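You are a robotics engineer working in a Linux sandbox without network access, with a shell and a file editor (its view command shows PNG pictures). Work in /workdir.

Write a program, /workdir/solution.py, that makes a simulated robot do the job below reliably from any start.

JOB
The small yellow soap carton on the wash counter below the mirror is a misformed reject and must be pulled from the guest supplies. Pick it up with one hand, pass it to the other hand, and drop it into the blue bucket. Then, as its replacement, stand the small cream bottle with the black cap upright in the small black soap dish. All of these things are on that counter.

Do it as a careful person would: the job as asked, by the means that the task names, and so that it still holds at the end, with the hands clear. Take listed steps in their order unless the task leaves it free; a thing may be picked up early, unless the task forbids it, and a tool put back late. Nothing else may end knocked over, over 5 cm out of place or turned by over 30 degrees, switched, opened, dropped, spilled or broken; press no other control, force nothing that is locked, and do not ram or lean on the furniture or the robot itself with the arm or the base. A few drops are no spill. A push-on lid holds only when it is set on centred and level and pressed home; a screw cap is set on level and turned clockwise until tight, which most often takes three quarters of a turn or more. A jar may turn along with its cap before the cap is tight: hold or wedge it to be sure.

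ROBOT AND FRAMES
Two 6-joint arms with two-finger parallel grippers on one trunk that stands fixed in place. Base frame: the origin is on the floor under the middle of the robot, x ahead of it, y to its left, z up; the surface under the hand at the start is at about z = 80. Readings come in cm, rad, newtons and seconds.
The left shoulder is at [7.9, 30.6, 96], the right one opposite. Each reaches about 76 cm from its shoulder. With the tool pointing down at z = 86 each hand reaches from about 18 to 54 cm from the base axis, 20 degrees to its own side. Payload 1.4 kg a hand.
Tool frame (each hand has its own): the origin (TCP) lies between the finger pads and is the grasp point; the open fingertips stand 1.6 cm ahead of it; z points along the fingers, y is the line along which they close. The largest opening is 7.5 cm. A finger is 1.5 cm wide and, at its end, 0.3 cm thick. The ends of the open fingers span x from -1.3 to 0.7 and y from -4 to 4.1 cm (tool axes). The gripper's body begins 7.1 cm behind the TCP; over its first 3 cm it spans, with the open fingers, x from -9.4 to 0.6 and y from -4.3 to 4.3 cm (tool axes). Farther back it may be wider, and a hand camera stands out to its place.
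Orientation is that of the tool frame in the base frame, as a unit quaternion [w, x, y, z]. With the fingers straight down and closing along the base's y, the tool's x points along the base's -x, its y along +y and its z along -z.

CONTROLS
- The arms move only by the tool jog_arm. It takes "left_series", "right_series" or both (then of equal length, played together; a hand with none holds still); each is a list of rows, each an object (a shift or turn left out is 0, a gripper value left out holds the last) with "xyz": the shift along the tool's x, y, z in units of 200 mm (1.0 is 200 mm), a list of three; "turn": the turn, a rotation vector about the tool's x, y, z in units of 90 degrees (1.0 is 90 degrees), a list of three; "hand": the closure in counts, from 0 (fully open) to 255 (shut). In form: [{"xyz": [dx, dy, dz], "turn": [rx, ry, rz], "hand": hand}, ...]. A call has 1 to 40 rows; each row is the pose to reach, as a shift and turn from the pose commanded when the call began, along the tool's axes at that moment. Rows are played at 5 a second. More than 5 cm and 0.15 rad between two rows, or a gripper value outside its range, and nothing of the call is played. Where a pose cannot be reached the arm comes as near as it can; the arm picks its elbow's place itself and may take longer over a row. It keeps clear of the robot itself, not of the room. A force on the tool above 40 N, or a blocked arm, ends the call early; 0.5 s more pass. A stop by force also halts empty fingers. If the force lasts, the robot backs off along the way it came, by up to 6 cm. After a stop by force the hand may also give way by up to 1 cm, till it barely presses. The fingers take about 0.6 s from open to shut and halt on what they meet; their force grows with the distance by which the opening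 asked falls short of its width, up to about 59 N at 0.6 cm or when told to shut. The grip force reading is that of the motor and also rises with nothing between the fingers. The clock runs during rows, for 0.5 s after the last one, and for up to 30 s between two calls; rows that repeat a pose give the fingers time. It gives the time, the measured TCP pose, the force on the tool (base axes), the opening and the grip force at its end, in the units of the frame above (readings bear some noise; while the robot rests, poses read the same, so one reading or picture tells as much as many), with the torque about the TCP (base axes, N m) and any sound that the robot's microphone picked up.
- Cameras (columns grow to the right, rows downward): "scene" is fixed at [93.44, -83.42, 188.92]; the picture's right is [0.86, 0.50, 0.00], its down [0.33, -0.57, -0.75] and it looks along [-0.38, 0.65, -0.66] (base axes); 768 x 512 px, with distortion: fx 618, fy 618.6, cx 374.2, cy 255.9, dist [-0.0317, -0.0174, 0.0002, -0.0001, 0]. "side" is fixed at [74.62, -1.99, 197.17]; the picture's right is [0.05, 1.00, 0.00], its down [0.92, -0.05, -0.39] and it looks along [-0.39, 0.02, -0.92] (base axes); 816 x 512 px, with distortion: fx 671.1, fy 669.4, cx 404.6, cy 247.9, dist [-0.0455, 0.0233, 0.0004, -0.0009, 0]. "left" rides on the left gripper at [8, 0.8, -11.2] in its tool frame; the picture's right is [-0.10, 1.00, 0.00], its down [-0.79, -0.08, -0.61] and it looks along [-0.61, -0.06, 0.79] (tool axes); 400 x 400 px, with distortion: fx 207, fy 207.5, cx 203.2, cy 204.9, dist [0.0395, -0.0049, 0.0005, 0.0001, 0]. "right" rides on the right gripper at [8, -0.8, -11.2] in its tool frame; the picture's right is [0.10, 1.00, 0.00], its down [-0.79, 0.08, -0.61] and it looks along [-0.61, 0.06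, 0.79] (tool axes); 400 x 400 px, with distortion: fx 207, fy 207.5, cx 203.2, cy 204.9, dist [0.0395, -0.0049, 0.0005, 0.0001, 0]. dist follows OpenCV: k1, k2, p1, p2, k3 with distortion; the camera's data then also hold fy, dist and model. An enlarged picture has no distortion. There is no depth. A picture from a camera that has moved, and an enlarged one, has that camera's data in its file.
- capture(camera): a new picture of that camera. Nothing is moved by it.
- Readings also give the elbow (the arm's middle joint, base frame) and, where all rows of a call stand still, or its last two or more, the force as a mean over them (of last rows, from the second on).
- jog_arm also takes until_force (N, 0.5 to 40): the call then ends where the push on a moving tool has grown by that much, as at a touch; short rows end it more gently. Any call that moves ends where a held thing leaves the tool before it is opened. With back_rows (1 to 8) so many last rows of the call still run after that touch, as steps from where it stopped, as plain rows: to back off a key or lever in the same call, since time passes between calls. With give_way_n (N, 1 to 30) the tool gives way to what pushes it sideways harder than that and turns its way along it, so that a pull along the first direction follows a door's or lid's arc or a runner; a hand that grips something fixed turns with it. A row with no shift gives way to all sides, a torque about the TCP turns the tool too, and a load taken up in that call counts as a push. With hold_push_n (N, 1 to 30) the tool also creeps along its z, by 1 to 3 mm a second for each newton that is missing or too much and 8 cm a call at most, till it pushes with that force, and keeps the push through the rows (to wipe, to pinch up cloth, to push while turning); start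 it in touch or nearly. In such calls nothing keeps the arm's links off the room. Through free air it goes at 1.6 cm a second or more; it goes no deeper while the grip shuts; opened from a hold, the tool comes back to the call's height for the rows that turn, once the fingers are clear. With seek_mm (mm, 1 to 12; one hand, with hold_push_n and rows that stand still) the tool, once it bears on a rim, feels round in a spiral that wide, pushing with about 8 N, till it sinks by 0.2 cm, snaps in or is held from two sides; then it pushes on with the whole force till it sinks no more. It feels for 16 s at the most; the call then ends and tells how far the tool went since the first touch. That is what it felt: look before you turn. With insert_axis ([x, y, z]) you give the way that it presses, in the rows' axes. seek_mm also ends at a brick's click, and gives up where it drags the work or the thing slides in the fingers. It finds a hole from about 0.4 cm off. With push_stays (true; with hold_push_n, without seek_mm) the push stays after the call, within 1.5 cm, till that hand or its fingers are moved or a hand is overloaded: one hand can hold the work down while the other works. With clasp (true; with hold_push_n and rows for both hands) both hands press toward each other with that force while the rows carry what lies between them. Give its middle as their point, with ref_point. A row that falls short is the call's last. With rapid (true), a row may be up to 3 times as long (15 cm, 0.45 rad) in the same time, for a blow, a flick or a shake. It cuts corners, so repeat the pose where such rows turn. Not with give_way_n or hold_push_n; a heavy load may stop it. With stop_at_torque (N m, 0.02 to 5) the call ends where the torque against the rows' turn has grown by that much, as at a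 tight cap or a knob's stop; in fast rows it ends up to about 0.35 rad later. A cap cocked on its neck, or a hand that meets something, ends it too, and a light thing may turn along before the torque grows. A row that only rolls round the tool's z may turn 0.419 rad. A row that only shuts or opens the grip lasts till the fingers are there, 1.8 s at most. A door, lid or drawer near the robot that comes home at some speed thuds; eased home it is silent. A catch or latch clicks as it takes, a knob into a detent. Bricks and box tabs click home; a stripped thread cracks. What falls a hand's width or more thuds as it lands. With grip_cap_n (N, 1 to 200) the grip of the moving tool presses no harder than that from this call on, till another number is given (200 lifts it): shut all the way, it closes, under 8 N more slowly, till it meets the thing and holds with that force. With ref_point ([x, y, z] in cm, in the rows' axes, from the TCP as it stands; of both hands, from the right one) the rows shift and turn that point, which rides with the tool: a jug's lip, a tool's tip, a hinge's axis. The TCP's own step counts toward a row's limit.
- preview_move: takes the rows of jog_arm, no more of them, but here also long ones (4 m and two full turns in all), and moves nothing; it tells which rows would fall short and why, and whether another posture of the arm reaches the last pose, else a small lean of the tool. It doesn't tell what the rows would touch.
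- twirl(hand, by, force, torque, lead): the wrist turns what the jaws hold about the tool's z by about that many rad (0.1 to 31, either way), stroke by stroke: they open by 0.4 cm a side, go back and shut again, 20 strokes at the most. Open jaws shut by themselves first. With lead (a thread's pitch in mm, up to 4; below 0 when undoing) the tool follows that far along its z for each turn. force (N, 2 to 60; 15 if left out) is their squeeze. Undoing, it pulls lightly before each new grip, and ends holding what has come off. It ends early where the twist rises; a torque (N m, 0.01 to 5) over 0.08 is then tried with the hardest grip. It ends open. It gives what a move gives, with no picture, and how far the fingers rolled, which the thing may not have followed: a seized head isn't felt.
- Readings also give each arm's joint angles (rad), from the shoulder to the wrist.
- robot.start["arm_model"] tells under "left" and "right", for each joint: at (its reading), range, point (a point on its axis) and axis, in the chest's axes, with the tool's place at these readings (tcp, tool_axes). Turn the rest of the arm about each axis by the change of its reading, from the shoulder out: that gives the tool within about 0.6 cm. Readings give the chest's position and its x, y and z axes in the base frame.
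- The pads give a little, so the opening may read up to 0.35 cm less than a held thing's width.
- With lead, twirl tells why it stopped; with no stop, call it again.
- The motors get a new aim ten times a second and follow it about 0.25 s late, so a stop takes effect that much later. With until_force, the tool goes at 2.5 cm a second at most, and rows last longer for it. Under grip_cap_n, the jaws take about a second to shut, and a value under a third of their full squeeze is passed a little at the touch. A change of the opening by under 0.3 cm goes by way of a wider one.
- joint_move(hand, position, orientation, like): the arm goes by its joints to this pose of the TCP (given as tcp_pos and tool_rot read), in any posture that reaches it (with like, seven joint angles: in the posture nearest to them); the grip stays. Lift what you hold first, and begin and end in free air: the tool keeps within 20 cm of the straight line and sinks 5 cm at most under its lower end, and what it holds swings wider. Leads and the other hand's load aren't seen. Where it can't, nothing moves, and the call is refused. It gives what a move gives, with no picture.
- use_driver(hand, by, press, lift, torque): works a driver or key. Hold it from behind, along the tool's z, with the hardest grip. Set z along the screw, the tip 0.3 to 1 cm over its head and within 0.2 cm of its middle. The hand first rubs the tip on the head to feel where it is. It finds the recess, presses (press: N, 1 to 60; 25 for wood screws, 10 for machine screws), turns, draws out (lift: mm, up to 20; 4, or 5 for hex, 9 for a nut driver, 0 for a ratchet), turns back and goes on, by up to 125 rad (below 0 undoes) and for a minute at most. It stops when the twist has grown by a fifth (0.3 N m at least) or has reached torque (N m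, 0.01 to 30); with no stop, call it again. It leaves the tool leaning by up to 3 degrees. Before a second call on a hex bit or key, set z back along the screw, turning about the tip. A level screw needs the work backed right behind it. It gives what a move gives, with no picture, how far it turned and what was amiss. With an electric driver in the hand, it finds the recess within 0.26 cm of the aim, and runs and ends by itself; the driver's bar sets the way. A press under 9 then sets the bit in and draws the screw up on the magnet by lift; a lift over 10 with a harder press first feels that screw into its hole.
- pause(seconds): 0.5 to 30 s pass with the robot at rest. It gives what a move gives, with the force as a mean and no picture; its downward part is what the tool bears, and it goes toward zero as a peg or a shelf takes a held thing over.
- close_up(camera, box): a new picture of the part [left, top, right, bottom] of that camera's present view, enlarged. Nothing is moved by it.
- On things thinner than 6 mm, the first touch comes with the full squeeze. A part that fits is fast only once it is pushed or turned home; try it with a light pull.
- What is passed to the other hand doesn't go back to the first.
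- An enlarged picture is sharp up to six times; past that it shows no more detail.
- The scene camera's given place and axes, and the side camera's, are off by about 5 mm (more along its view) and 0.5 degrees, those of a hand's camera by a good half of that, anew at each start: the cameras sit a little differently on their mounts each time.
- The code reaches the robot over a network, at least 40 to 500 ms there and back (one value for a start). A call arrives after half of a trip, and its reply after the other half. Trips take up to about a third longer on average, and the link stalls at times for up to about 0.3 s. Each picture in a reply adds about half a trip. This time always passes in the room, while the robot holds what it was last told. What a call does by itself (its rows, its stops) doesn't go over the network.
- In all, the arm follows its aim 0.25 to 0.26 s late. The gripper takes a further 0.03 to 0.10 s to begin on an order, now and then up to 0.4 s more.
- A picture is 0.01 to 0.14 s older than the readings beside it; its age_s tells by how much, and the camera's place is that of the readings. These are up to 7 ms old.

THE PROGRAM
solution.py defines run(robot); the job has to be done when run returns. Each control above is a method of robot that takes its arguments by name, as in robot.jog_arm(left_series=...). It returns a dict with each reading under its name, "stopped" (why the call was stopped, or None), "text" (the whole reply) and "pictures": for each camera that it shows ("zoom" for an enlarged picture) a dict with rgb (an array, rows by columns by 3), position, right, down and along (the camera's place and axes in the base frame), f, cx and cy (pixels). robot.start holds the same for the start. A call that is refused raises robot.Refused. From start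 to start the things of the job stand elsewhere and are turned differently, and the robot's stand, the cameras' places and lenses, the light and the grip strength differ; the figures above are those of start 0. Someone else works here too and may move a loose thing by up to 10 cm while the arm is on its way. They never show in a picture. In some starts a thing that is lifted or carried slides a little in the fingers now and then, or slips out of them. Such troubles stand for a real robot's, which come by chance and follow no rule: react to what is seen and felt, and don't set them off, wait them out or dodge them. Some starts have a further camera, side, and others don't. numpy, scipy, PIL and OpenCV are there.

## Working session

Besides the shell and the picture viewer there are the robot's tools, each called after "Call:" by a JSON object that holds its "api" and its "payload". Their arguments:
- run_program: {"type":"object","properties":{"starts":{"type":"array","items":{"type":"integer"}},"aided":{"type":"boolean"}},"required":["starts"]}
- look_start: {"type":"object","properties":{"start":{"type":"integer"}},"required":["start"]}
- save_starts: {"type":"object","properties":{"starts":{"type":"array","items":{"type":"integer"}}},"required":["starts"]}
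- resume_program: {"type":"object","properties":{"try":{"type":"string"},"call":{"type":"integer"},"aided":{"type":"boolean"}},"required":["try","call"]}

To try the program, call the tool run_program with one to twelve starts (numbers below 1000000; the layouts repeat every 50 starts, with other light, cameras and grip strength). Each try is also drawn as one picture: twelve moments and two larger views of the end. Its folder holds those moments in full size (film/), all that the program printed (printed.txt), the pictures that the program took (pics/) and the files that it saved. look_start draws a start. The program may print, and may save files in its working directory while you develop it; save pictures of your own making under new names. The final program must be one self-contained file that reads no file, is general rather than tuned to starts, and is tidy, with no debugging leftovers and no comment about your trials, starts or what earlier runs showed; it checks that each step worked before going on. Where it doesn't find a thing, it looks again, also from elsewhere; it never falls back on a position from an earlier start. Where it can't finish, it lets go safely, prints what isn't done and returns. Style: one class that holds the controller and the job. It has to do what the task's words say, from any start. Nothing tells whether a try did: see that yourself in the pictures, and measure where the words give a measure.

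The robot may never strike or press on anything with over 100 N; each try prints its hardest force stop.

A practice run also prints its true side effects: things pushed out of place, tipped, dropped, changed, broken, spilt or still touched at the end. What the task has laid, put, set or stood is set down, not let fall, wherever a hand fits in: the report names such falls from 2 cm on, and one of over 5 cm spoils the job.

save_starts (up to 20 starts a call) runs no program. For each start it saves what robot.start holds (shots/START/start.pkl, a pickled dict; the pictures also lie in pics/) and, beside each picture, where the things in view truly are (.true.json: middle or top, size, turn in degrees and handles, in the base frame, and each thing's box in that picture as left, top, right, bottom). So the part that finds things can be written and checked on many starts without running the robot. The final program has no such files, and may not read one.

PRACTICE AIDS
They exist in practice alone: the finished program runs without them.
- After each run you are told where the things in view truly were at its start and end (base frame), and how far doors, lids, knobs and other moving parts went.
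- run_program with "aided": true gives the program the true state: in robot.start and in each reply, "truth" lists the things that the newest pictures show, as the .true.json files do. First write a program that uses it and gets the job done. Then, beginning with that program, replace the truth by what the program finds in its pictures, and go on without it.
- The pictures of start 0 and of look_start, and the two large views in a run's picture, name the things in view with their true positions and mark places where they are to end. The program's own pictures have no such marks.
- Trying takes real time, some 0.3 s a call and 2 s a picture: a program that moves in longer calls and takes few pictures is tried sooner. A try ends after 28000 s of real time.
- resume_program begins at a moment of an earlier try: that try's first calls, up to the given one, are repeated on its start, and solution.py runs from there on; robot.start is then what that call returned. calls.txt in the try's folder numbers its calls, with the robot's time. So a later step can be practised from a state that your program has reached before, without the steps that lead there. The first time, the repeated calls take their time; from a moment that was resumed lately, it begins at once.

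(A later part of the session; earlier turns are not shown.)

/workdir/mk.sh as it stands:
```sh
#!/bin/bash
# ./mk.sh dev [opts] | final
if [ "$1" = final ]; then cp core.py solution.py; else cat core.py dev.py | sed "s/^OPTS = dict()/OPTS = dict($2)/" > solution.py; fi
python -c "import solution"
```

```bash
cd /workdir; sed -n 800,1170p core.py
```

```text
        if OTHER[side] not in self.held:
            self.things[name] = np.r_[compose(self.pose[side], grip)[0][:2], rests(name, UPRIGHT)[0]], np.eye(3)
            self.lost.add(name)

    def carried(self, side):
        """The pose of the thing in a hand."""
        return compose(self.pose[side], self.held[side][1])

    def follow(self, side, path, pace):
        """Run an arm along a path of joint angles, at most so many cm a row, leading each joint by its friction."""
        for count in range(6, 300):
            Q = path(eased(count))
            (P, R), _ = forward(side, Q)
            steps = np.linalg.norm(np.diff(P, axis=0), axis=1), 27.0 * np.linalg.norm(log(back(R[:-1]) @ R[1:]), axis=1)
            if np.max(steps) < pace:
                break
        else:
            raise RuntimeError(f"the {side} arm has no smooth way")
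        lead = [self.drag[side]]
        for step in np.diff(Q, axis=0):
            lead.append(np.clip(lead[-1] + 4.0 * step, -PLAY, PLAY))
        self.drag[side] = lead[-1]
        Q = Q + lead
        (P, R), _ = forward(side, np.r_[Q, Q[-1:]])
        for i in range(0, len(P) - 1, 40):
            shifts = (P[i + 1:i + 41] - P[i]) @ R[i] / 20.0
            turns = log(R[i].T @ R[i + 1:i + 41]) / (np.pi / 2)
            self.jog(side, [{"xyz": s.tolist(), "turn": t.tolist()} for s, t in zip(shifts, turns)])

    def move(self, side, target):
        """Move slowly in a straight line."""
        p, R = self.pose[side]

        def path(t):
            Q = inverse(side, (p + t[:, None] * (target[0] - p), R @ exp(t[:, None] * log(R.T @ target[1]))))
            Q[:, 2] = np.maximum(Q[:, 2], min(Q[0, 2], FOREARM_BEND + 0.15))
            return Q

        self.follow(side, path, 0.9)

    def settle(self, side, target):
        """Move in a straight line, then make up for what the joints' friction has left."""
        for _ in range(3):
            way, angle = apart(self.pose[side], target)
            if way < 0.25 and angle < 0.03:
                break
            self.move(side, target)

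    def travel(self, side, target, upright=False):
        """Go to a pose on a curve that keeps clear of everything; upright keeps a held thing so, and low."""
        p, R = self.pose[side]
        if max(apart((p, R), target) * np.array([1.0, 20.0])) < 1.5:
            return
        start, end = inverse(side, (p, R)), inverse(side, target)
        margin, skip = (4.0, ["dish"]) if upright else (6.0, [])

        def curve(t, bend):
            bulge = np.c_[3 * t * (1 - t) ** 2, 3 * t * t * (1 - t)] @ bend
            if upright:
                return inverse(side, (p + t[:, None] * (target[0] - p) + bulge[..., :3] * [12, 12, 0], R @ exp(t[:, None] * log(R.T @ target[1]))))
            return start + t[:, None] * (end - start) + bulge

        t = np.linspace(0.0, 1.0, 24)
        mean, spread = np.zeros((2, 6)), np.full((2, 6), 0.6)
        least = min(self.room(side, np.array([start, end]), skip=skip).min() - 0.7, 2.0)
        for i in range(24):
            bends = mean + spread * self.rng.normal(size=(80, 2, 6))
            bends[0] = mean
            Q = curve(t, bends)
            room = self.room(side, Q, skip=skip)
            cost = np.linalg.norm(np.diff(Q, axis=1), axis=-1).sum(-1) + np.square(np.maximum(margin - room, 0.0)).mean(-1)
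            cost += 3.0 * np.maximum(least + 0.5 - room.min(-1), 0.0)
            order = np.argsort(cost)
            if i >= 7 and room[order[0]].min() > least:
                break
            mean, spread = bends[order[:10]].mean(0), 1.25 * bends[order[:10]].std(0)
        else:
            raise RuntimeError(f"the {side} arm has no free way")
        self.follow(side, lambda t: curve(t, bends[order[0]]), 1.4 if upright else 2.1 if side in self.held else 3.0)
        if apart(self.pose[side], target)[0] > 0.6:
            self.move(side, target)

    def close_in(self, side, name, seen, grip, way, stages):
        """Bring a hand along a way to a grip in a thing's frame, looking again at each stage; returns the thing's pose."""
        self.way_out[side] = compose(seen, grip)[0] + way
        for stage in stages:
            for _ in range(3):
                self.settle(side, shifted(compose(seen, grip), stage * way))
                old, (score, seen) = seen, self.track(side, self.picture(side), name, seen)
                if score < SURE[name] - 0.03 or apart(old, seen)[0] > 2.0:
                    self.lost.add(name)
                    raise RuntimeError(f"the {side} hand does not see the {name} where it was")
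                shift, angle = apart(self.pose[side], shifted(compose(seen, grip), stage * way))
                if shift < 0.45 and angle < 0.08:
                    break
        if shift > 0.8:
            raise RuntimeError(f"the {side} hand did not get to its place")
        return seen

    def withdraw(self, side):
        """Back off from close work, drawing in toward the shoulder where the arm would else be overstretched."""
        if side in self.way_out:
            p, R = self.way_out.pop(side), self.pose[side][1]
            P = p + np.arange(8.0)[:, None] * turn("z", bearing(shoulder(side) - p))[:, 0]
            self.move(side, (P[np.minimum(slack(inverse(side, (P, R[None].repeat(8, 0)))), 0.5).argmax()], R))

    def park(self, side):
        position, heading, pitch = PARK[side]
        self.withdraw(side)
        self.travel(side, (np.array(position), tool_frame(heading, pitch)))

    def open(self, side, gap=OPEN):
        self.held.pop(side, None)
        if abs(self.gap[side] - gap) > 0.2:
            self.jog(side, [{"hand": round(255 * (1.0 - gap / OPEN))}] * 2)

    def grasp(self, side, name, pose, width):
        """Shut a hand on a thing that is seen at a pose, and check that it holds it by that width."""
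        p, R = compose(invert(self.pose[side]), pose)
        across = R @ (R[1] * (np.abs(R[1]) > 0.7 if name == "carton" else [1, 1, 0]))
        squared = exp(np.cross(across / np.linalg.norm(across), [0.0, 1.0, 0.0])) @ R
        self.jog(side, [{"hand": 255}] * 4, grip_cap_n=GRIP_FORCE)
        if not width - 0.6 < self.gap[side] < width + 0.4:
            raise RuntimeError(f"the {side} hand shut to {self.gap[side]:.1f} cm on the {name}")
        self.held[side] = name, (p * [1, 0, 1], squared)
        self.width[side] = self.gap[side]
        self.things.pop(name, None)
        self.lost.discard(name)

    def release(self, side, tool, rest):
        """Lower a hand to a pose at which what it holds rests on something, let go and back off."""
        name = self.held[side][0]
        self.move(side, shifted(tool, -0.5 * UP))
        self.things[name] = rest
        self.way_out[side] = self.pose[side][0] + way_off(tool, standing(name, rest))
        self.open(side)
        self.withdraw(side)

    # ---- the job ----

    def prepare(self):
        earlier = {side: self.picture(side) for side in SIGN}
        self.park("right")
        self.calibrate("right", earlier["right"])
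        self.edge = np.mean([counter_edge(self.view(camera, self.picture(camera), "bucket")) for camera in self.fixed])
        self.require("bucket")
        self.park("left")
        self.calibrate("left", earlier["left"])
        self.ready = True

    def pick(self, side, name):
        """Pick a thing up from the counter; if the bottle stands in the way of the carton, pick that up instead."""
        self.park(OTHER[side])
        for _ in range(4):
            planned = self.things[name]
            self.open(side, self.opening(name))
            tool, way, room = self.best_grip(side, name)
            if room < 1.0 and self.best_grip(side, name, ["bottle"])[2] > max(room + 0.5, 0.0):
                return self.pick("right", "bottle")
            if room < 0.0:
                self.lost.add(name)
                raise RuntimeError(f"the {side} hand cannot get at the {name}")
            self.travel(side, shifted(tool, way))
            self.survey([other for other in self.things if other != name])
            seen = self.sight(side, name)
            grip = compose(invert(planned), tool)
            shift, angle = apart(planned, self.things[name])
            if shift < 2.5 and angle < 0.2 and self.grip_room(side, name, compose(self.things[name], grip), way) > min(1.5, room - 0.5):
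                break
        if name == "bottle" and self.discarded and self.in_dish():
            return None
        rest = self.things[name]
        lying = name == "bottle" and not standing(name, rest)
        seen = self.close_in(side, name, seen, grip, way, (1.0,) if lying else (0.45, 0.0))
        if lying:
            self.settle(side, compose(seen, grip))
        self.grasp(side, name, seen, CARTON[np.abs(grip[1][:, 1]).argmax()] if name == "carton" else 2 * DRUMS[name][0])
        self.way_out[side] = self.pose[side][0] + (4.0 if standing(name, rest) else 6.0) * UP
        self.withdraw(side)
        gripped = self.held[side][1]
        self.inspect(side)
        slide, swing = apart(gripped, self.held[side][1])
        if slide > 1.2 or swing > 0.4:
            lowest = [thing_balls(name, pose)[:, 2].min() for pose in (seen, self.carried(side))]
            self.release(side, shifted(self.pose[side], (lowest[0] - lowest[1]) * UP), rest)
            raise RuntimeError(f"the {name} slid in the fingers")
        return None

    def set_down(self, side):
        """Leave a held thing on a free spot of the counter."""
        name, grip = self.held[side]
        rest = self.free_spot(side)
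        upright = standing(name, rest) and standing(name, compose(self.pose[side], grip))
        self.travel(side, shifted(compose(rest, invert(grip)), 3.0 * UP), upright)
        self.inspect(side)
        self.release(side, compose(rest, invert(self.held[side][1])), rest)

    def hand_over(self):
        """Pass the carton from the right hand to the left."""
        give, take = self.meeting("right")
        self.travel("right", give)
        self.inspect("right")
        self.open("left", TAKING_GAP)
        tool = compose(self.carried("right"), take)
        way = -7.0 * tool[1][:, 2]
        self.travel("left", shifted(tool, way))
        picture = self.picture("left")
        guesses = [shifted(self.carried("right"), tool[1] @ (0.8 * down, across, 0.6 * down))
                   for down in (0.0, -2.0, 2.0) for across in (0.0, -2.0, 2.0, -4.0, 4.0)]
        _, seen = max((self.track("left", picture, "carton", guess, 2.0) for guess in guesses), key=lambda result: result[0])
        score, seen = self.track("left", picture, "carton", seen)
        if score < SURE["carton"]:
            raise RuntimeError("the left hand does not see the carton")
        self.grasp("left", "carton", self.close_in("left", "carton", seen, take, way, (1.0, 0.5, 0.0)), CARTON[2])
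        del self.way_out["left"]
        self.way_out["right"] = self.pose["right"][0] - 6.0 * self.pose["right"][1][:, 2]
        self.passed = True
        self.open("right")

    def drop(self):
        """Let the carton fall into the bucket from the left hand."""
        self.park("right")
        self.inspect("left")
        self.require("bucket")
        for _ in range(3):
            middle = self.things["bucket"][0]

            def poses(x):
                R = tool_frame(x[:, 3], x[:, 4], x[:, 5])
                return middle + x[:, :3] - R @ self.held["left"][1][0], R

            def merit(x):
                tool = poses(x)
                room = self.room("left", inverse("left", tool), OPEN)
                return np.minimum(room, 4.0) - 0.3 * np.hypot(x[:, 0], x[:, 1]) - 0.1 * x[:, 2] - 3.0 * np.abs(tool[1][:, 2, 1])

            P, R = poses(self.search(merit, [-4.0, -4.0, 15.0, -1.2, 0.3, -0.5], [4.0, 4.0, 28.0, 0.6, 1.4, 0.5], 1000)[0][None])
            self.travel("left", (P[0], R[0]))
            self.survey(["bucket"])
            if np.linalg.norm((self.carried("left")[0] - self.things["bucket"][0])[:2]) < 6.5:
                break
        else:
            raise RuntimeError("the left hand did not get over the bucket")
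        self.jog("left", [{}])
        self.heard = ""
        self.lose("left")
        self.open("left")
        self.park("left")
        if "thud" not in self.heard or "carton" in self.survey():
            raise RuntimeError("the carton may have missed the bucket")
        del self.things["carton"]
        self.discarded = True

    def carry_to_dish(self):
        """Carry the bottle low until the dish is in full view; returns where that is seen, and the bottle's pose in it."""
        seat = (DISH_FLOOR - DRUMS["dish"][2] + DRUMS["bottle"][2]) * UP
        spins = turn("z", np.arange(72) * np.pi / 36)
        height = np.clip((self.carried("right")[0] - self.things["dish"][0] - seat)[2], 3.5, 5.0) * UP
        for _ in range(6):
            planned = self.things["dish"]
            P, R = tools = compose((planned[0] + seat, spins), invert(self.held["right"][1]))
            away = way_off(tools, True)
            offset = (self.carried("right")[0] - planned[0]) * [1, 1, 0]
            far = np.linalg.norm(offset) > 12.0   # then stop short of the rim, in case the bottle slides on the way
            stop = P + height + (9.0 * offset / np.linalg.norm(offset) if far else away * [0.5, 0.5, 0.0])
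            joints = [inverse("right", (places, R)) for places in (stop, P + height, P, P + away)]
            room = np.min([self.room("right", q, OPEN, ("dish", "bottle", "counter")) for q in joints], 0)
            i = (np.minimum(room, 5.0) - np.linalg.norm(log(self.pose["right"][1].T @ R), axis=1)).argmax()
            if room[i] < 0.3:
                self.set_down("right")
                raise RuntimeError("the right hand cannot get at the dish with this grip")
            self.travel("right", (stop[i], R[i]), upright=True)
            self.inspect("right")
            if far:
                self.survey(["dish"])
                continue
            seen = self.sight("right", "dish", 10.0)
            if apart(planned, seen)[0] < 3.5:
                return seen, (seat, spins[i])
        raise RuntimeError("the dish is not where it was")

    def stand_bottle(self):
        """Set the held bottle down in the dish, and check that it stands there."""
        dish, seated = self.carry_to_dish()
        dish = self.close_in("right", "dish", dish, compose(seated, invert(self.held["right"][1])), 3.0 * UP, (0.45,))
        self.inspect("right")
        self.release("right", compose(compose(dish, seated), invert(self.held["right"][1])), compose(self.things["dish"], seated))
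        if not self.in_dish():
            raise RuntimeError("the bottle does not stand in the dish")

    def in_dish(self):
        """Whether the right hand's camera shows the bottle standing in the dish; that ends the job."""
        if "dish" in self.things and apart(self.things["dish"], self.things["bottle"])[0] < 7.0:
            bottle, dish = self.sight("right", "bottle"), self.sight("right", "dish")
            self.placed = standing("bottle", bottle) and np.linalg.norm((bottle[0] - dish[0])[:2]) < 2.2
        return self.placed

    def step(self):
        """Do the next part of the job."""
        if not self.ready:
            self.prepare()
        elif "left" in self.held:
            self.drop()
        elif "right" in self.held:
            name, grip = self.held["right"]
            if name == "carton":
                self.hand_over()
            elif self.discarded and max(grip[1][[0, 2], 2]) < -0.3 and ("dish" not in self.lost or self.survey(["dish"])):
                self.stand_bottle()
            else:
                self.set_down("right")
        elif self.discarded:
            if "dish" in self.lost or "dish" not in self.things:
                self.require("dish")
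            self.require("bottle")
            self.pick("right", "bottle")
        elif self.find("carton"):
            self.pick("left" if self.passed else "right", "carton")
        elif self.passed and distance(self.things["carton"][0] + 25.0 * UP, "bucket", self.things["bucket"]) < 0.0:
            del self.things["carton"]
            self.discarded = True
        else:
            raise LookupError("the carton is nowhere to be seen")

    def recover(self):
        """Free the hands from close work."""
        for side in list(self.way_out):
            if side not in self.held:
                self.open(side, TAKING_GAP if self.held and side == "left" else OPEN)
            self.withdraw(side)

    def finish(self):
        """Leave nothing in the hands, take them clear, and tell what is not done."""
        for side in ("right", "left", "right", "left"):
            try:
                self.recover()
                if side in self.held:
                    self.set_down(side)
                self.park(side)
            except RuntimeError as trouble:
                print("While clearing up:", trouble)
        for done, what in ((self.passed, "pass the carton to the other hand"), (self.discarded, "drop the carton into the bucket"),
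                           (self.placed, "stand the bottle in the soap dish")):
            if not done:
                print("Not done:", what)

    def run(self):
        setbacks = 0
        for _ in range(30):
            try:
                self.recover()
                self.step()
            except RuntimeError as trouble:
                print("Setback:", trouble)
                setbacks += 1
            except LookupError as trouble:
                print("Giving up:", trouble)
                break
            if self.placed or setbacks > 11:
                break
        self.finish()


def run(robot):
    Job(robot).run()
```

```bash
cd /workdir; cat dev.py; cat tr.sh
```

```text
# ---------------- development tail ----------------
import pickle, time, traceback
np.set_printoptions(precision=2, suppress=True, linewidth=200)
NAMES = {'carton': 'soap box', 'bottle': 'shower gel bottle', 'dish': 'soap dish', 'bucket': 'bucket'}
OPTS = dict()


class Dev(Job):
    def __init__(s, robot):
        s.last = robot.start; s.t = 0; s.pics = []; s.fits = []; s.truth = None; s.fmax = 0
        super().__init__(robot)
        if OPTS.get('noside') and 'side' in s.fixed: s.fixed.remove('side')
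        jog = robot.jog_arm
        def spy(**k):
            r = jog(**k); s.t = r['time_s']; s.last = r
            extra = {a: b for a, b in r.items() if not any(a.endswith(e) for e in ('_pos', '_rot', '_force', '_moment', '_width', 'angles', '_elbow', 'pictures', 'text', 'time_s', 'position', 'axes', 'truth', 'z of', 'mean force')) and b}
            if extra: s.say('  reply', extra.get('stopped'), extra.get('heard'), r['left_gripper_width'], r['right_gripper_width'])
            return r
        close = robot.close_up
        def spy2(**k):
            r = close(**k); s.truth = r.get('truth'); return r
        class R: pass
        s.robot = R(); s.robot.jog_arm = spy; s.robot.close_up = spy2; s.robot.Refused = robot.Refused; s.robot.start = robot.start
        s.robot.pause = robot.pause

    def say(s, *a): s.lines.append(f'{s.t:6.1f} ' + ' '.join(str(x) for x in a))
    lines = []

    def picture(s, camera):
        p = super().picture(camera)
        s.pics.append(dict(cam=camera, pic=p, t=s.t, pose=dict(s.pose), gap=dict(s.gap), held=dict(s.held), things=dict(s.things), mount=dict(s.mount), tone=dict(s.tone), lost=set(s.lost), edge=s.edge, truth=s.truth))
        p['index'] = len(s.pics) - 1
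        return p

    def view(s, camera, picture, sought, *a):
        v = super().view(camera, picture, sought, *a); v['index'] = picture['index']; return v

    def note(s, view, name, r, how):
        if r[1] is None: s.say(f'  {how} #{view["index"]} {view["camera"]} {name} none'); return
        s.fits.append(dict(index=view['index'], name=name, score=r[0], pose=r[1], how=how, lens={k: v for k, v in view.items() if k != 'planes'}))
        T = [t for t in s.pics[view['index']]['truth'] or [] if t['name'] == NAMES.get(name) and 'centre' in t]
        err = r[2][0] - T[0]['centre'] if T else ''
        s.say(f'  {how} #{view["index"]} {view["camera"]} {name} {r[0]:.2f}', r[2][0], 'err', err, 'swing', np.degrees(log(r[1][1] @ r[2][1].T)).round(1))

    depth = 0
    def detect(s, view, name, *a):
        s.depth += 1; r = super().detect(view, name, *a); s.depth -= 1; s.note(view, name, r[0] if r else (0, None, None), 'detect'); return r

    def fit(s, view, name, *a, **k):
        r = super().fit(view, name, *a, **k)
        if not s.depth: s.note(view, name, r, 'fit')
        return r

    def move(s, side, target, *a, **k):
        try: super().move(side, target, *a, **k)
        finally: s.say('  move', side, 'at', s.pose[side][0], 'off', s.pose[side][0] - target[0], '%.1f' % np.degrees(apart(s.pose[side], target)[1]), 'F', np.array(s.last[side + '_wrist_force']))


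def topple(s):
    """Practice only: skip the carton, and let go of the bottle while it leans, so that it falls."""
    s.prepare(); s.passed = s.discarded = True; s.survey(); s.require('bottle')
    while 'right' not in s.held:
        try: s.recover(); s.require('bottle'); s.pick('right', 'bottle')
        except RuntimeError: pass
    rng = np.random.default_rng(int(s.things['dish'][0][0] * 100))
    g = s.held['right'][1]
    for k in range(999):
        u = rng.uniform(0.1, 0.6); P = (1 - u) * s.pose['right'][0] + u * s.things['dish'][0]; P[2] = 85.0; P[0] = np.clip(P[0], 52, 57)
        R = exp(0.5 * turn('z', rng.uniform(0, 6.3))[:, 0]) @ turn('z', rng.uniform(0, 6.3))
        tool = compose((P, R), invert(g))
        if s.room('right', inverse('right', tool), OPEN, ('bottle', 'counter')) > 2: break
    s.travel('right', shifted(tool, 3 * UP)); s.move('right', tool)
    try: s.jog('right', [{'hand': 0}] * 4)
    except RuntimeError: pass
    s.held = {}; s.lost.add('bottle'); s.things['bottle'] = P, np.eye(3)
    s.way_out['right'] = s.pose['right'][0] + way_off(s.pose['right'], True); s.say('TOPPLED')


def wrap(name):
    def f(s, *a, **k):
        if name != 'recover': s.say(name, *[x if isinstance(x, (str, float)) else (x[0], 'z', x[1][:, 2]) if isinstance(x, tuple) and len(x) == 2 and hasattr(x[1], 'shape') else '' for x in a])
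        try: r = getattr(Job, name)(s, *a, **k)
        except RuntimeError as e:
            if not hasattr(e, 'said'): e.said = 1; s.say('!!', e)
            raise
        if name in ('grasp', 'open'): s.say('  gap', s.gap)
        if name == 'inspect':
            T = [t for t in s.truth or [] if t['name'] == NAMES[s.held[a[0]][0]] and 'centre' in t]
            s.say('  grip', s.held[a[0]][1][0], np.degrees(log(s.held[a[0]][1][1])).round(0), 'true', (T[0]['centre'] - s.pose[a[0]][0]) @ s.pose[a[0]][1] if T else '', 'tilt', T[0]['tilt'] if T else '')
        if name == 'calibrate': s.say('  mount', s.mount[a[0]])
        return r
    setattr(Dev, name, f)
for n in 'find pick set_down release hand_over drop stand_bottle travel grasp open inspect calibrate close_in recover'.split(): wrap(n)


def run(robot):
    j = Dev(robot)
    try:
        if OPTS.get('topple'): topple(j)
        j.run()
    except Exception: print(traceback.format_exc()[-600:])
    finally:
        open('trace.txt', 'w').write('\n'.join(j.lines) + '\n')
        for p in j.pics: p['pic'] = dict(p['pic'], rgb=cv2.imencode('.png', p['pic']['rgb'])[1])
        pickle.dump(dict(pics=j.pics, fits=j.fits), open('log.pkl', 'wb'))
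        print('END', j.t, 'passed', j.passed, 'discarded', j.discarded, 'placed', j.placed, 'pics', len(j.pics))
#!/bin/bash
# ./tr.sh RUN_START [from] [to]: compact trace
grep -v -E "detect #[0-9]+ (scene|side)|^ *[0-9.]+ (find|inspect|close_in)|  gap" runs/$1*/trace.txt | awk -v a=${2:-0} -v b=${3:-9999} '$1>=a && $1<=b' | sed -E "s/array\(//g; s/\), 'z',/ z/; s/ +/ /g; s/\[ /[/g" | cut -c1-135
```

```bash
cd /workdir; cat /tmp/bash_jobs.1000/260b9ed0039d/stdout | tail -8; ./mk.sh dev
```

```text
plain ok 20 of 20 time 14.8 worst slack 1.1 high [88.65 88.65 88.65]
[('Rc Lc Rb', 20)]
Counter()
[[47.0, -19.0, 89.0], [50.0, -20.0, 89.0], [51.0, -10.0, 89.0], [51.0, -11.0, 89.0], [51.0, -14.0, 89.0], [51.0, -13.0, 91.0], [51.0, -11.0, 89.0], [51.0, -11.0, 89.0], [51.0, -11.0, 89.0], [50.0, -11.0, 89.0], [51.0, -14.0, 89.0], [50.0, -13.0, 89.0], [50.0, -19.0, 89.0], [51.0, -20.0, 98.0], [49.0, -12.0, 89.0], [48.0, -13.0, 89.0], [51.0, -11.0, 89.0], [51.0, -11.0, 89.0], [50.0, -12.0, 89.0], [51.0, -12.0, 89.0]]
```

Call:
{"api": "run_program", "payload": {"starts": [2,7,14,0,15,11], "aided": true}}

```text
start 2: the program ran to its end; ended at 263 s after 131 calls; force stops 0; side effects: none; picture: runs/015_start2/film.png
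truly, at the start (base frame, cm): soap box middle [49.0, 2.3, 80.8], turned -174.0 degrees; bucket middle [56.9, 21.8, 93.2], turned 97.0 degrees; shower gel bottle middle [58.5, -0.4, 84.5], turned 68.0 degrees; soap dish top [61.4, -30.5, 80.5], turned -3.0 degrees; soap dish middle [61.4, -30.5, 80.8], turned -3.0 degrees; towel ring middle [36.0, -40.0, 67.0], turned to 0.0 degrees (shut 0.0, open 100.0); bottle cap middle [58.5, -0.4, 88.6], turned 68.0 degrees; squeegee middle [75.3, 56.8, 81.2], turned 90.0 degrees; bucket handle middle [70.1, 23.3, 103.8], turned to 93.0 degrees (shut 93.0, open -93.0); top drawer middle [63.2, 50.2, 58.0], slid to 0.0 (shut 0.0, open 38.0); cleaning cloth middle [83.6, -34.5, 81.8], its own corners [[82.1, -26.4, 80.7], [83.5, -38.7, 81.4], [83.6, -33.8, 83.1], [83.0, -29.6, 80.9]], 35% lying open
truly, at the end (base frame, cm): soap box middle [53.0, 26.3, 82.5], turned -31.0 degrees; bucket middle [56.9, 21.8, 93.2], turned 97.0 degrees; shower gel bottle middle [61.3, -31.2, 85.0], turned 44.0 degrees; soap dish top [61.4, -30.5, 80.5], turned -3.0 degrees; bottle cap middle [61.3, -31.2, 89.1], turned 44.0 degrees; soap dish middle [61.4, -30.5, 80.8], turned -3.0 degrees; towel ring middle [36.0, -40.0, 67.0], turned to 0.0 degrees (shut 0.0, open 100.0)
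truly, parts that move: towel ring turns from 0 (shut) to 100 (open) degrees: 0 at the start, 0 to 0 on the way, 0 at the end; bucket handle turns from 93 (shut) to -93 (open) degrees: 93 at the start, 93 to 93 on the way, 93 at the end; top drawer slides from 0 (shut) to 380 (open) mm: 0 at the start, 0 to 0 on the way, 0 at the end; right cupboard door turns from 0 (shut) to 100 (open) degrees: 0 at the start, 0 to 0 on the way, 0 at the end
Setback: the carton slipped out of the right hand
Setback: the carton slipped out of the right hand
END 263.4 passed True discarded True placed True pics 67

start 7: the program ran to its end; ended at 229 s after 107 calls; force stops 0; side effects: none; picture: runs/015_start7/film.png
truly, at the start (base frame, cm): soap box middle [43.1, 1.7, 80.8], turned -106.0 degrees; bucket middle [53.6, 21.7, 93.2], turned -87.0 degrees; shower gel bottle middle [61.3, -8.6, 84.5], turned -23.0 degrees; soap dish top [48.0, -26.2, 80.5], turned -108.0 degrees; soap dish middle [48.0, -26.2, 80.8], turned -108.0 degrees; bucket handle middle [40.3, 21.1, 103.8], turned to 93.0 degrees (shut 93.0, open -93.0); towel ring middle [31.0, -40.0, 67.0], turned to 0.0 degrees (shut 0.0, open 100.0); bottle cap middle [61.3, -8.6, 88.6], turned -23.0 degrees; squeegee middle [70.3, 56.8, 81.2], turned 90.0 degrees; top drawer middle [58.2, 50.2, 58.0], slid to 0.0 (shut 0.0, open 38.0); cleaning cloth middle [78.6, -34.5, 81.8], its own corners [[77.1, -26.4, 80.7], [78.5, -38.7, 81.4], [78.6, -33.8, 83.1], [78.0, -29.6, 80.9]], 35% lying open; round tray middle [79.2, -34.5, 81.5], turned -90.0 degrees; sponge middle [79.0, 49.0, 81.6]
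truly, at the end (base frame, cm): soap box middle [47.2, 20.5, 82.5], turned 6.0 degrees; bucket middle [53.5, 21.7, 93.2], turned -87.0 degrees; shower gel bottle middle [47.0, -25.9, 85.0], turned -25.0 degrees; soap dish top [48.0, -26.2, 80.5], turned -108.0 degrees; bottle cap middle [47.0, -25.9, 89.1], turned -25.0 degrees; bucket handle middle [40.3, 21.1, 103.8], turned to 93.0 degrees (shut 93.0, open -93.0); soap dish middle [48.0, -26.2, 80.8], turned -108.0 degrees; towel ring middle [31.0, -40.0, 67.0], turned to 0.0 degrees (shut 0.0, open 100.0)
truly, parts that move: bucket handle turns from 93 (shut) to -93 (open) degrees: 93 at the start, 93 to 93 on the way, 93 at the end; towel ring turns from 0 (shut) to 100 (open) degrees: 0 at the start, 0 to 0 on the way, 0 at the end; top drawer slides from 0 (shut) to 380 (open) mm: 0 at the start, 0 to 0 on the way, 0 at the end; right cupboard door turns from 0 (shut) to 100 (open) degrees: 0 at the start, 0 to 0 on the way, 0 at the end; basin stopper slides from 0 (shut) to 13 (open) mm: 13 at the start, 13 to 13 on the way, 13 at the end
END 228.8 passed True discarded True placed True pics 57

start 14: the program ran to its end; ended at 210 s after 106 calls; force stops 0; side effects: none; picture: runs/015_start14/film.png
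truly, at the start (base frame, cm): soap box middle [44.9, -14.8, 80.8], turned -96.0 degrees; bucket middle [55.6, 16.5, 93.2], turned 86.0 degrees; shower gel bottle middle [58.8, -13.2, 84.5], turned -15.0 degrees; soap dish top [54.2, -29.1, 80.5], turned 87.0 degrees; soap dish middle [54.2, -29.1, 80.8], turned 87.0 degrees; bottle cap middle [58.8, -13.2, 88.6], turned -15.0 degrees; towel ring middle [36.0, -45.0, 67.0], turned to 0.0 degrees (shut 0.0, open 100.0); bucket handle middle [68.8, 15.6, 103.8], turned to 93.0 degrees (shut 93.0, open -93.0)
truly, at the end (base frame, cm): soap box middle [50.1, 20.3, 81.2], turned 67.0 degrees; bucket middle [55.6, 16.5, 93.2], turned 86.0 degrees; shower gel bottle middle [55.0, -29.2, 85.0], turned -16.0 degrees; soap dish top [54.2, -29.1, 80.5], turned 87.0 degrees; bottle cap middle [55.0, -29.2, 89.1], turned -16.0 degrees; soap dish middle [54.2, -29.1, 80.8], turned 87.0 degrees; towel ring middle [36.0, -45.0, 67.0], turned to 0.0 degrees (shut 0.0, open 100.0)
truly, parts that move: towel ring turns from 0 (shut) to 100 (open) degrees: 0 at the start, 0 to 0 on the way, 0 at the end; bucket handle turns from 93 (shut) to -93 (open) degrees: 93 at the start, 93 to 93 on the way, 93 at the end; right cupboard door turns from 0 (shut) to 100 (open) degrees: 0 at the start, 0 to 0 on the way, 0 at the end
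Setback: the right hand does not see the carton where it was
END 209.6 passed True discarded True placed True pics 55

start 0: the program ran to its end; ended at 300 s after 149 calls; force stops 0; side effects: none; picture: runs/015_start0/film.png
truly, at the start (base frame, cm): soap box middle [46.9, -5.3, 80.8], turned -72.0 degrees; bucket middle [49.9, 17.9, 93.2], turned -179.0 degrees; shower gel bottle middle [53.0, -12.6, 84.5], turned -174.0 degrees; soap dish top [47.6, -28.8, 80.5], turned 114.0 degrees; soap dish middle [47.6, -28.8, 80.8], turned 114.0 degrees; bucket handle middle [49.6, 31.2, 103.8], turned to 93.0 degrees (shut 93.0, open -93.0); bottle cap middle [53.0, -12.6, 88.6], turned -174.0 degrees; towel ring middle [31.0, -45.0, 67.0], turned to 0.0 degrees (shut 0.0, open 100.0); squeegee middle [70.3, 51.8, 81.2], turned 90.0 degrees; top drawer middle [58.2, 45.2, 58.0], slid to 0.0 (shut 0.0, open 38.0); cleaning cloth middle [78.6, -39.5, 81.8], its own corners [[77.1, -31.4, 80.7], [78.5, -43.7, 81.4], [78.6, -38.8, 83.1], [78.0, -34.6, 80.9]], 35% lying open; round tray middle [79.2, -39.5, 81.5], turned -90.0 degrees; sponge middle [79.0, 44.0, 81.6]
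truly, at the end (base frame, cm): soap box middle [47.6, 12.0, 81.2], turned -108.0 degrees; bucket middle [49.9, 17.9, 93.2], turned -179.0 degrees; shower gel bottle middle [47.7, -28.8, 85.0], turned 178.0 degrees; soap dish top [47.6, -28.8, 80.5], turned 114.0 degrees; bottle cap middle [47.7, -28.8, 89.1], turned 178.0 degrees; bucket handle middle [49.6, 31.2, 103.8], turned to 93.0 degrees (shut 93.0, open -93.0); soap dish middle [47.6, -28.8, 80.8], turned 114.0 degrees; towel ring middle [31.0, -45.0, 67.0], turned to 0.0 degrees (shut 0.0, open 100.0)
truly, parts that move: bucket handle turns from 93 (shut) to -93 (open) degrees: 93 at the start, 93 to 93 on the way, 93 at the end; towel ring turns from 0 (shut) to 100 (open) degrees: 0 at the start, 0 to 0 on the way, 0 at the end; top drawer slides from 0 (shut) to 380 (open) mm: 0 at the start, 0 to 0 on the way, 0 at the end; right cupboard door turns from 0 (shut) to 100 (open) degrees: 0 at the start, 0 to 0 on the way, 0 at the end
Setback: the right hand does not see the carton where it was
Setback: the carton slipped out of the right hand
Setback: the carton slipped out of the right hand
END 300.3 passed True discarded True placed True pics 73

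start 15: the program ran to its end; ended at 179 s after 91 calls; force stops 0; side effects: none; picture: runs/015_start15/film.png
truly, at the start (base frame, cm): soap box middle [46.2, -21.8, 80.8], turned 4.0 degrees; bucket middle [58.4, 12.8, 93.2], turned -89.0 degrees; shower gel bottle middle [66.4, -5.9, 84.5], turned 140.0 degrees; soap dish top [64.3, -19.8, 80.5], turned 34.0 degrees; bucket handle middle [45.1, 12.7, 103.8], turned to 93.0 degrees (shut 93.0, open -93.0); soap dish middle [64.3, -19.8, 80.8], turned 34.0 degrees; towel ring middle [36.0, -50.0, 67.0], turned to 0.0 degrees (shut 0.0, open 100.0); bottle cap middle [66.4, -5.9, 88.6], turned 140.0 degrees
truly, at the end (base frame, cm): soap box middle [52.1, 15.8, 82.7], turned 142.0 degrees; bucket middle [58.4, 12.8, 93.2], turned -89.0 degrees; shower gel bottle middle [64.5, -19.0, 85.0], turned 136.0 degrees; soap dish top [64.3, -19.8, 80.5], turned 34.0 degrees; bucket handle middle [45.1, 12.7, 103.8], turned to 93.0 degrees (shut 93.0, open -93.0); bottle cap middle [64.5, -19.0, 89.1], turned 136.0 degrees; towel ring middle [36.0, -50.0, 67.0], turned to 0.0 degrees (shut 0.0, open 100.0); soap dish middle [64.3, -19.8, 80.8], turned 34.0 degrees
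truly, parts that move: bucket handle turns from 93 (shut) to -93 (open) degrees: 93 at the start, 93 to 93 on the way, 93 at the end; towel ring turns from 0 (shut) to 100 (open) degrees: 0 at the start, 0 to 0 on the way, 0 at the end; right cupboard door turns from 0 (shut) to 100 (open) degrees: 0 at the start, 0 to 0 on the way, 0 at the end; basin stopper slides from 0 (shut) to 13 (open) mm: 13 at the start, 13 to 13 on the way, 13 at the end
END 179.3 passed True discarded True placed True pics 48

start 11: the program ran to its end; ended at 270 s after 131 calls; force stops 0; side effects: none; picture: runs/015_start11/film.png
truly, at the start (base frame, cm): soap box middle [50.3, -12.9, 80.8], turned 159.0 degrees; bucket middle [55.4, 13.2, 93.2], turned 107.0 degrees; shower gel bottle middle [63.8, -7.7, 84.5], turned 177.0 degrees; soap dish top [62.4, -18.2, 80.5], turned -156.0 degrees; soap dish middle [62.4, -18.2, 80.8], turned -156.0 degrees; towel ring middle [36.0, -50.0, 67.0], turned to 0.0 degrees (shut 0.0, open 100.0); bottle cap middle [63.8, -7.7, 88.6], turned 177.0 degrees; bucket handle middle [68.1, 17.1, 103.8], turned to 93.0 degrees (shut 93.0, open -93.0)
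truly, at the end (base frame, cm): soap box middle [59.4, 12.2, 82.5], turned 163.0 degrees; bucket middle [55.4, 13.2, 93.2], turned 107.0 degrees; shower gel bottle middle [62.5, -18.3, 85.0], turned 164.0 degrees; soap dish top [62.4, -18.2, 80.5], turned -156.0 degrees; bottle cap middle [62.5, -18.3, 89.1], turned 164.0 degrees; soap dish middle [62.4, -18.2, 80.8], turned -156.0 degrees; towel ring middle [36.0, -50.0, 67.0], turned to 0.0 degrees (shut 0.0, open 100.0)
truly, parts that move: towel ring turns from 0 (shut) to 100 (open) degrees: 0 at the start, 0 to 0 on the way, 0 at the end; bucket handle turns from 93 (shut) to -93 (open) degrees: 93 at the start, 93 to 93 on the way, 93 at the end; right cupboard door turns from 0 (shut) to 100 (open) degrees: 0 at the start, 0 to 0 on the way, 0 at the end; basin stopper slides from 0 (shut) to 13 (open) mm: 13 at the start, 13 to 13 on the way, 13 at the end
Setback: the bottle slipped out of the right hand
END 270.0 passed True discarded True placed True pics 63
```

```bash
cd /workdir; cat /tmp/bash_jobs.1000/260b9ed0039d/stdout | tail -4 | cut -c1-600; grep -B7 '!!' runs/015_start2/trace.txt | cut -c1-170; echo; grep -B7 '!!' runs/015_start0/trace.txt | cut -c1-170; echo;  grep -B7 '!!' runs/015_start11/trace.txt | cut -c1-170
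```

```text
moved ok 79 of 80 time 15.9 worst slack 0.3 high [88.65 88.65 88.65]
[('Rc Lc Rb', 76), ('Rb up Rc Lc Rb', 3)]
Counter({'Setback: the right hand cannot get at the carton': 1})
13 0 {'carton': ([52.0, -1.0], -158), 'bottle': ([51.0, -10.0], 0), 'dish': ([45.0, -29.0], 0), 'bucket': ([51.0, 17.0], 0)}  ['the right hand cannot get at the carton']
  39.1   move right at [46.39  3.33 87.91] off [-0.2  -0.21 -0.88] 1.2 F [ 0.8  0.4 -2.8]
  39.1 inspect right
  39.1   fit #15 right carton 0.90 [48.06  3.44 86.74] err [-0.64  1.24  0.94] swing [ 1.4  0.7 -0.1]
  39.1   grip [-0.17 -0.06  2.04] [   0. -125.    2.] true [ 0.21 -1.4   3.01] tilt 1
  39.1 hand_over
  39.1 travel right (array([ 50.83, -13.01,  89.66]), 'z', array([ 0.07,  0.85, -0.52]))
  46.1   reply stopped in row 14 (right hand): the held thing left the tool; the commanded pose is now the measured one None 7.5 1.41
  46.1 !! the carton slipped out of the right hand
--
  83.9 inspect right
  83.9   fit #27 right carton 0.80 [ 49.   -11.71  87.04] err [0.1  0.69 0.84] swing [0.3 0.1 0. ]
  83.9   fit #27 right carton 0.81 [ 48.99 -11.71  87.05] err [0.09 0.69 0.85] swing [0.3 0.1 0. ]
  83.9   grip [-0.84  0.02  1.91] [  -1. -147.    1.] true [ 0.06 -0.5   2.29] tilt 1
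  83.9 hand_over
  83.9 travel right (array([ 48.37, -12.92,  89.21]), 'z', array([ 0.18,  0.91, -0.38]))
  91.0   reply stopped in row 15 (right hand): the held thing left the tool; the commanded pose is now the measured one None 7.5 1.44
  91.0 !! the carton slipped out of the right hand

  25.5   detect #10 scene bottle 0.55 [ 52.62 -12.13  84.65] err [-0.38  0.47  0.15] swing [0. 0. 0.]
  25.5   detect #11 side bottle 0.62 [ 53.27 -12.41  84.65] err [0.27 0.19 0.15] swing [0. 0. 0.]
  25.5   detect #12 right carton 0.97 [47.11 -4.87 80.78] err [ 0.21  0.43 -0.02] swing [-0.9 -0.5  0. ]
  25.5 close_in right carton (array([47.18, -4.99, 80.75]), 'z', array([-0.01,  0.02,  1.  ])) (array([-1.54,  0.  ,  1.06]), 'z', array([ 0.34, -0.  , -0.94]))  
  29.2   move right at [48.01 -6.19 84.73] off [ 0.27  0.22 -0.03] 0.8 F [-0.4 -0.4  1.1]
  30.9   move right at [47.55 -6.44 84.85] off [-0.19 -0.03  0.09] 0.9 F [ 0.  -0.2  0.3]
  30.9   fit #13 right carton -0.01 [46.67 -5.13 80.83] err [ 4.67 -2.63  0.03] swing [ 0.6  0.1 -0. ]
  30.9 !! the right hand does not see the carton where it was
--
  69.5 inspect right
  69.5   fit #22 right carton 0.82 [41.82 -2.11 86.03] err [ 0.22  0.49 -0.37] swing [1.5 0.2 0.1]
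  69.5   fit #22 right carton 0.82 [41.84 -2.18 86.05] err [ 0.24  0.42 -0.35] swing [ 1.4 -0.1  0.1]
  69.5   grip [-0.56  0.11  1.89] [   0. -134.   -0.] true [-0.48  0.46  1.35] tilt 0
  69.5 hand_over
  69.5 travel right (array([ 46.69, -21.28,  89.45]), 'z', array([ 0.17,  0.86, -0.47]))
  76.7   reply stopped in row 14 (right hand): the held thing left the tool; the commanded pose is now the measured one None 7.51 1.76
  76.7 !! the carton slipped out of the right hand
--
 115.5   move right at [47.22 -7.55 81.36] off [0.21 0.12 0.11] 0.4 F [0.5 0.6 2.8]
 117.3   move right at [47.17 -7.56 81.36] off [0.16 0.11 0.11] 0.5 F [2.5 1.3 0.1]
 117.3   fit #33 right carton 0.96 [48.93 -7.   80.41] err [ 0.63  0.2  -0.39] swing [-0.6  0.3  0. ]
 117.3 grasp right carton (array([48.93, -7.  , 80.4 ]), 'z', array([0.02, 0.06, 1.  ])) 4.2
 120.6   gap {'left': 7.51, 'right': 4.14}
 123.5   reply stopped in row 11 (right hand): the held thing left the tool; the commanded pose is now the measured one None 7.51 2.56
 123.5   move right at [46.8  -7.89 86.69] off [-0.32 -0.21 -0.61] 1.6 F [-0.3 -1.  -1.8]
 123.5 !! the carton slipped out of the right hand

 157.4   fit #40 right bottle 0.54 [63.84 -7.28 84.79] err [0.04 0.42 0.29] swing [ 1.2 -1.   0. ]
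 159.9   move right at [63.86 -7.61 83.48] off [ 0.13 -0.18 -0.8 ] 1.1 F [ 7.7  2.4 -1.2]
 161.8   move right at [63.6  -7.32 84.24] off [-0.13  0.11 -0.04] 0.5 F [-0.8 -0.9 -1. ]
 161.8   fit #41 right bottle 0.47 [63.99 -7.11 84.91] err [0.19 0.59 0.41] swing [ 0.9 -0.5  0. ]
 161.8 grasp right bottle (array([63.99, -7.11, 84.92]), 'z', array([ 0.  , -0.04,  1.  ])) 3.1
 166.4   gap {'left': 7.52, 'right': 3.0}
 169.2   move right at [63.61 -7.18 89.1 ] off [ 0.07 -0.05  0.52] 0.4 F [10.3  2.9  1.9]
 169.2 !! the bottle slipped out of the right hand
```

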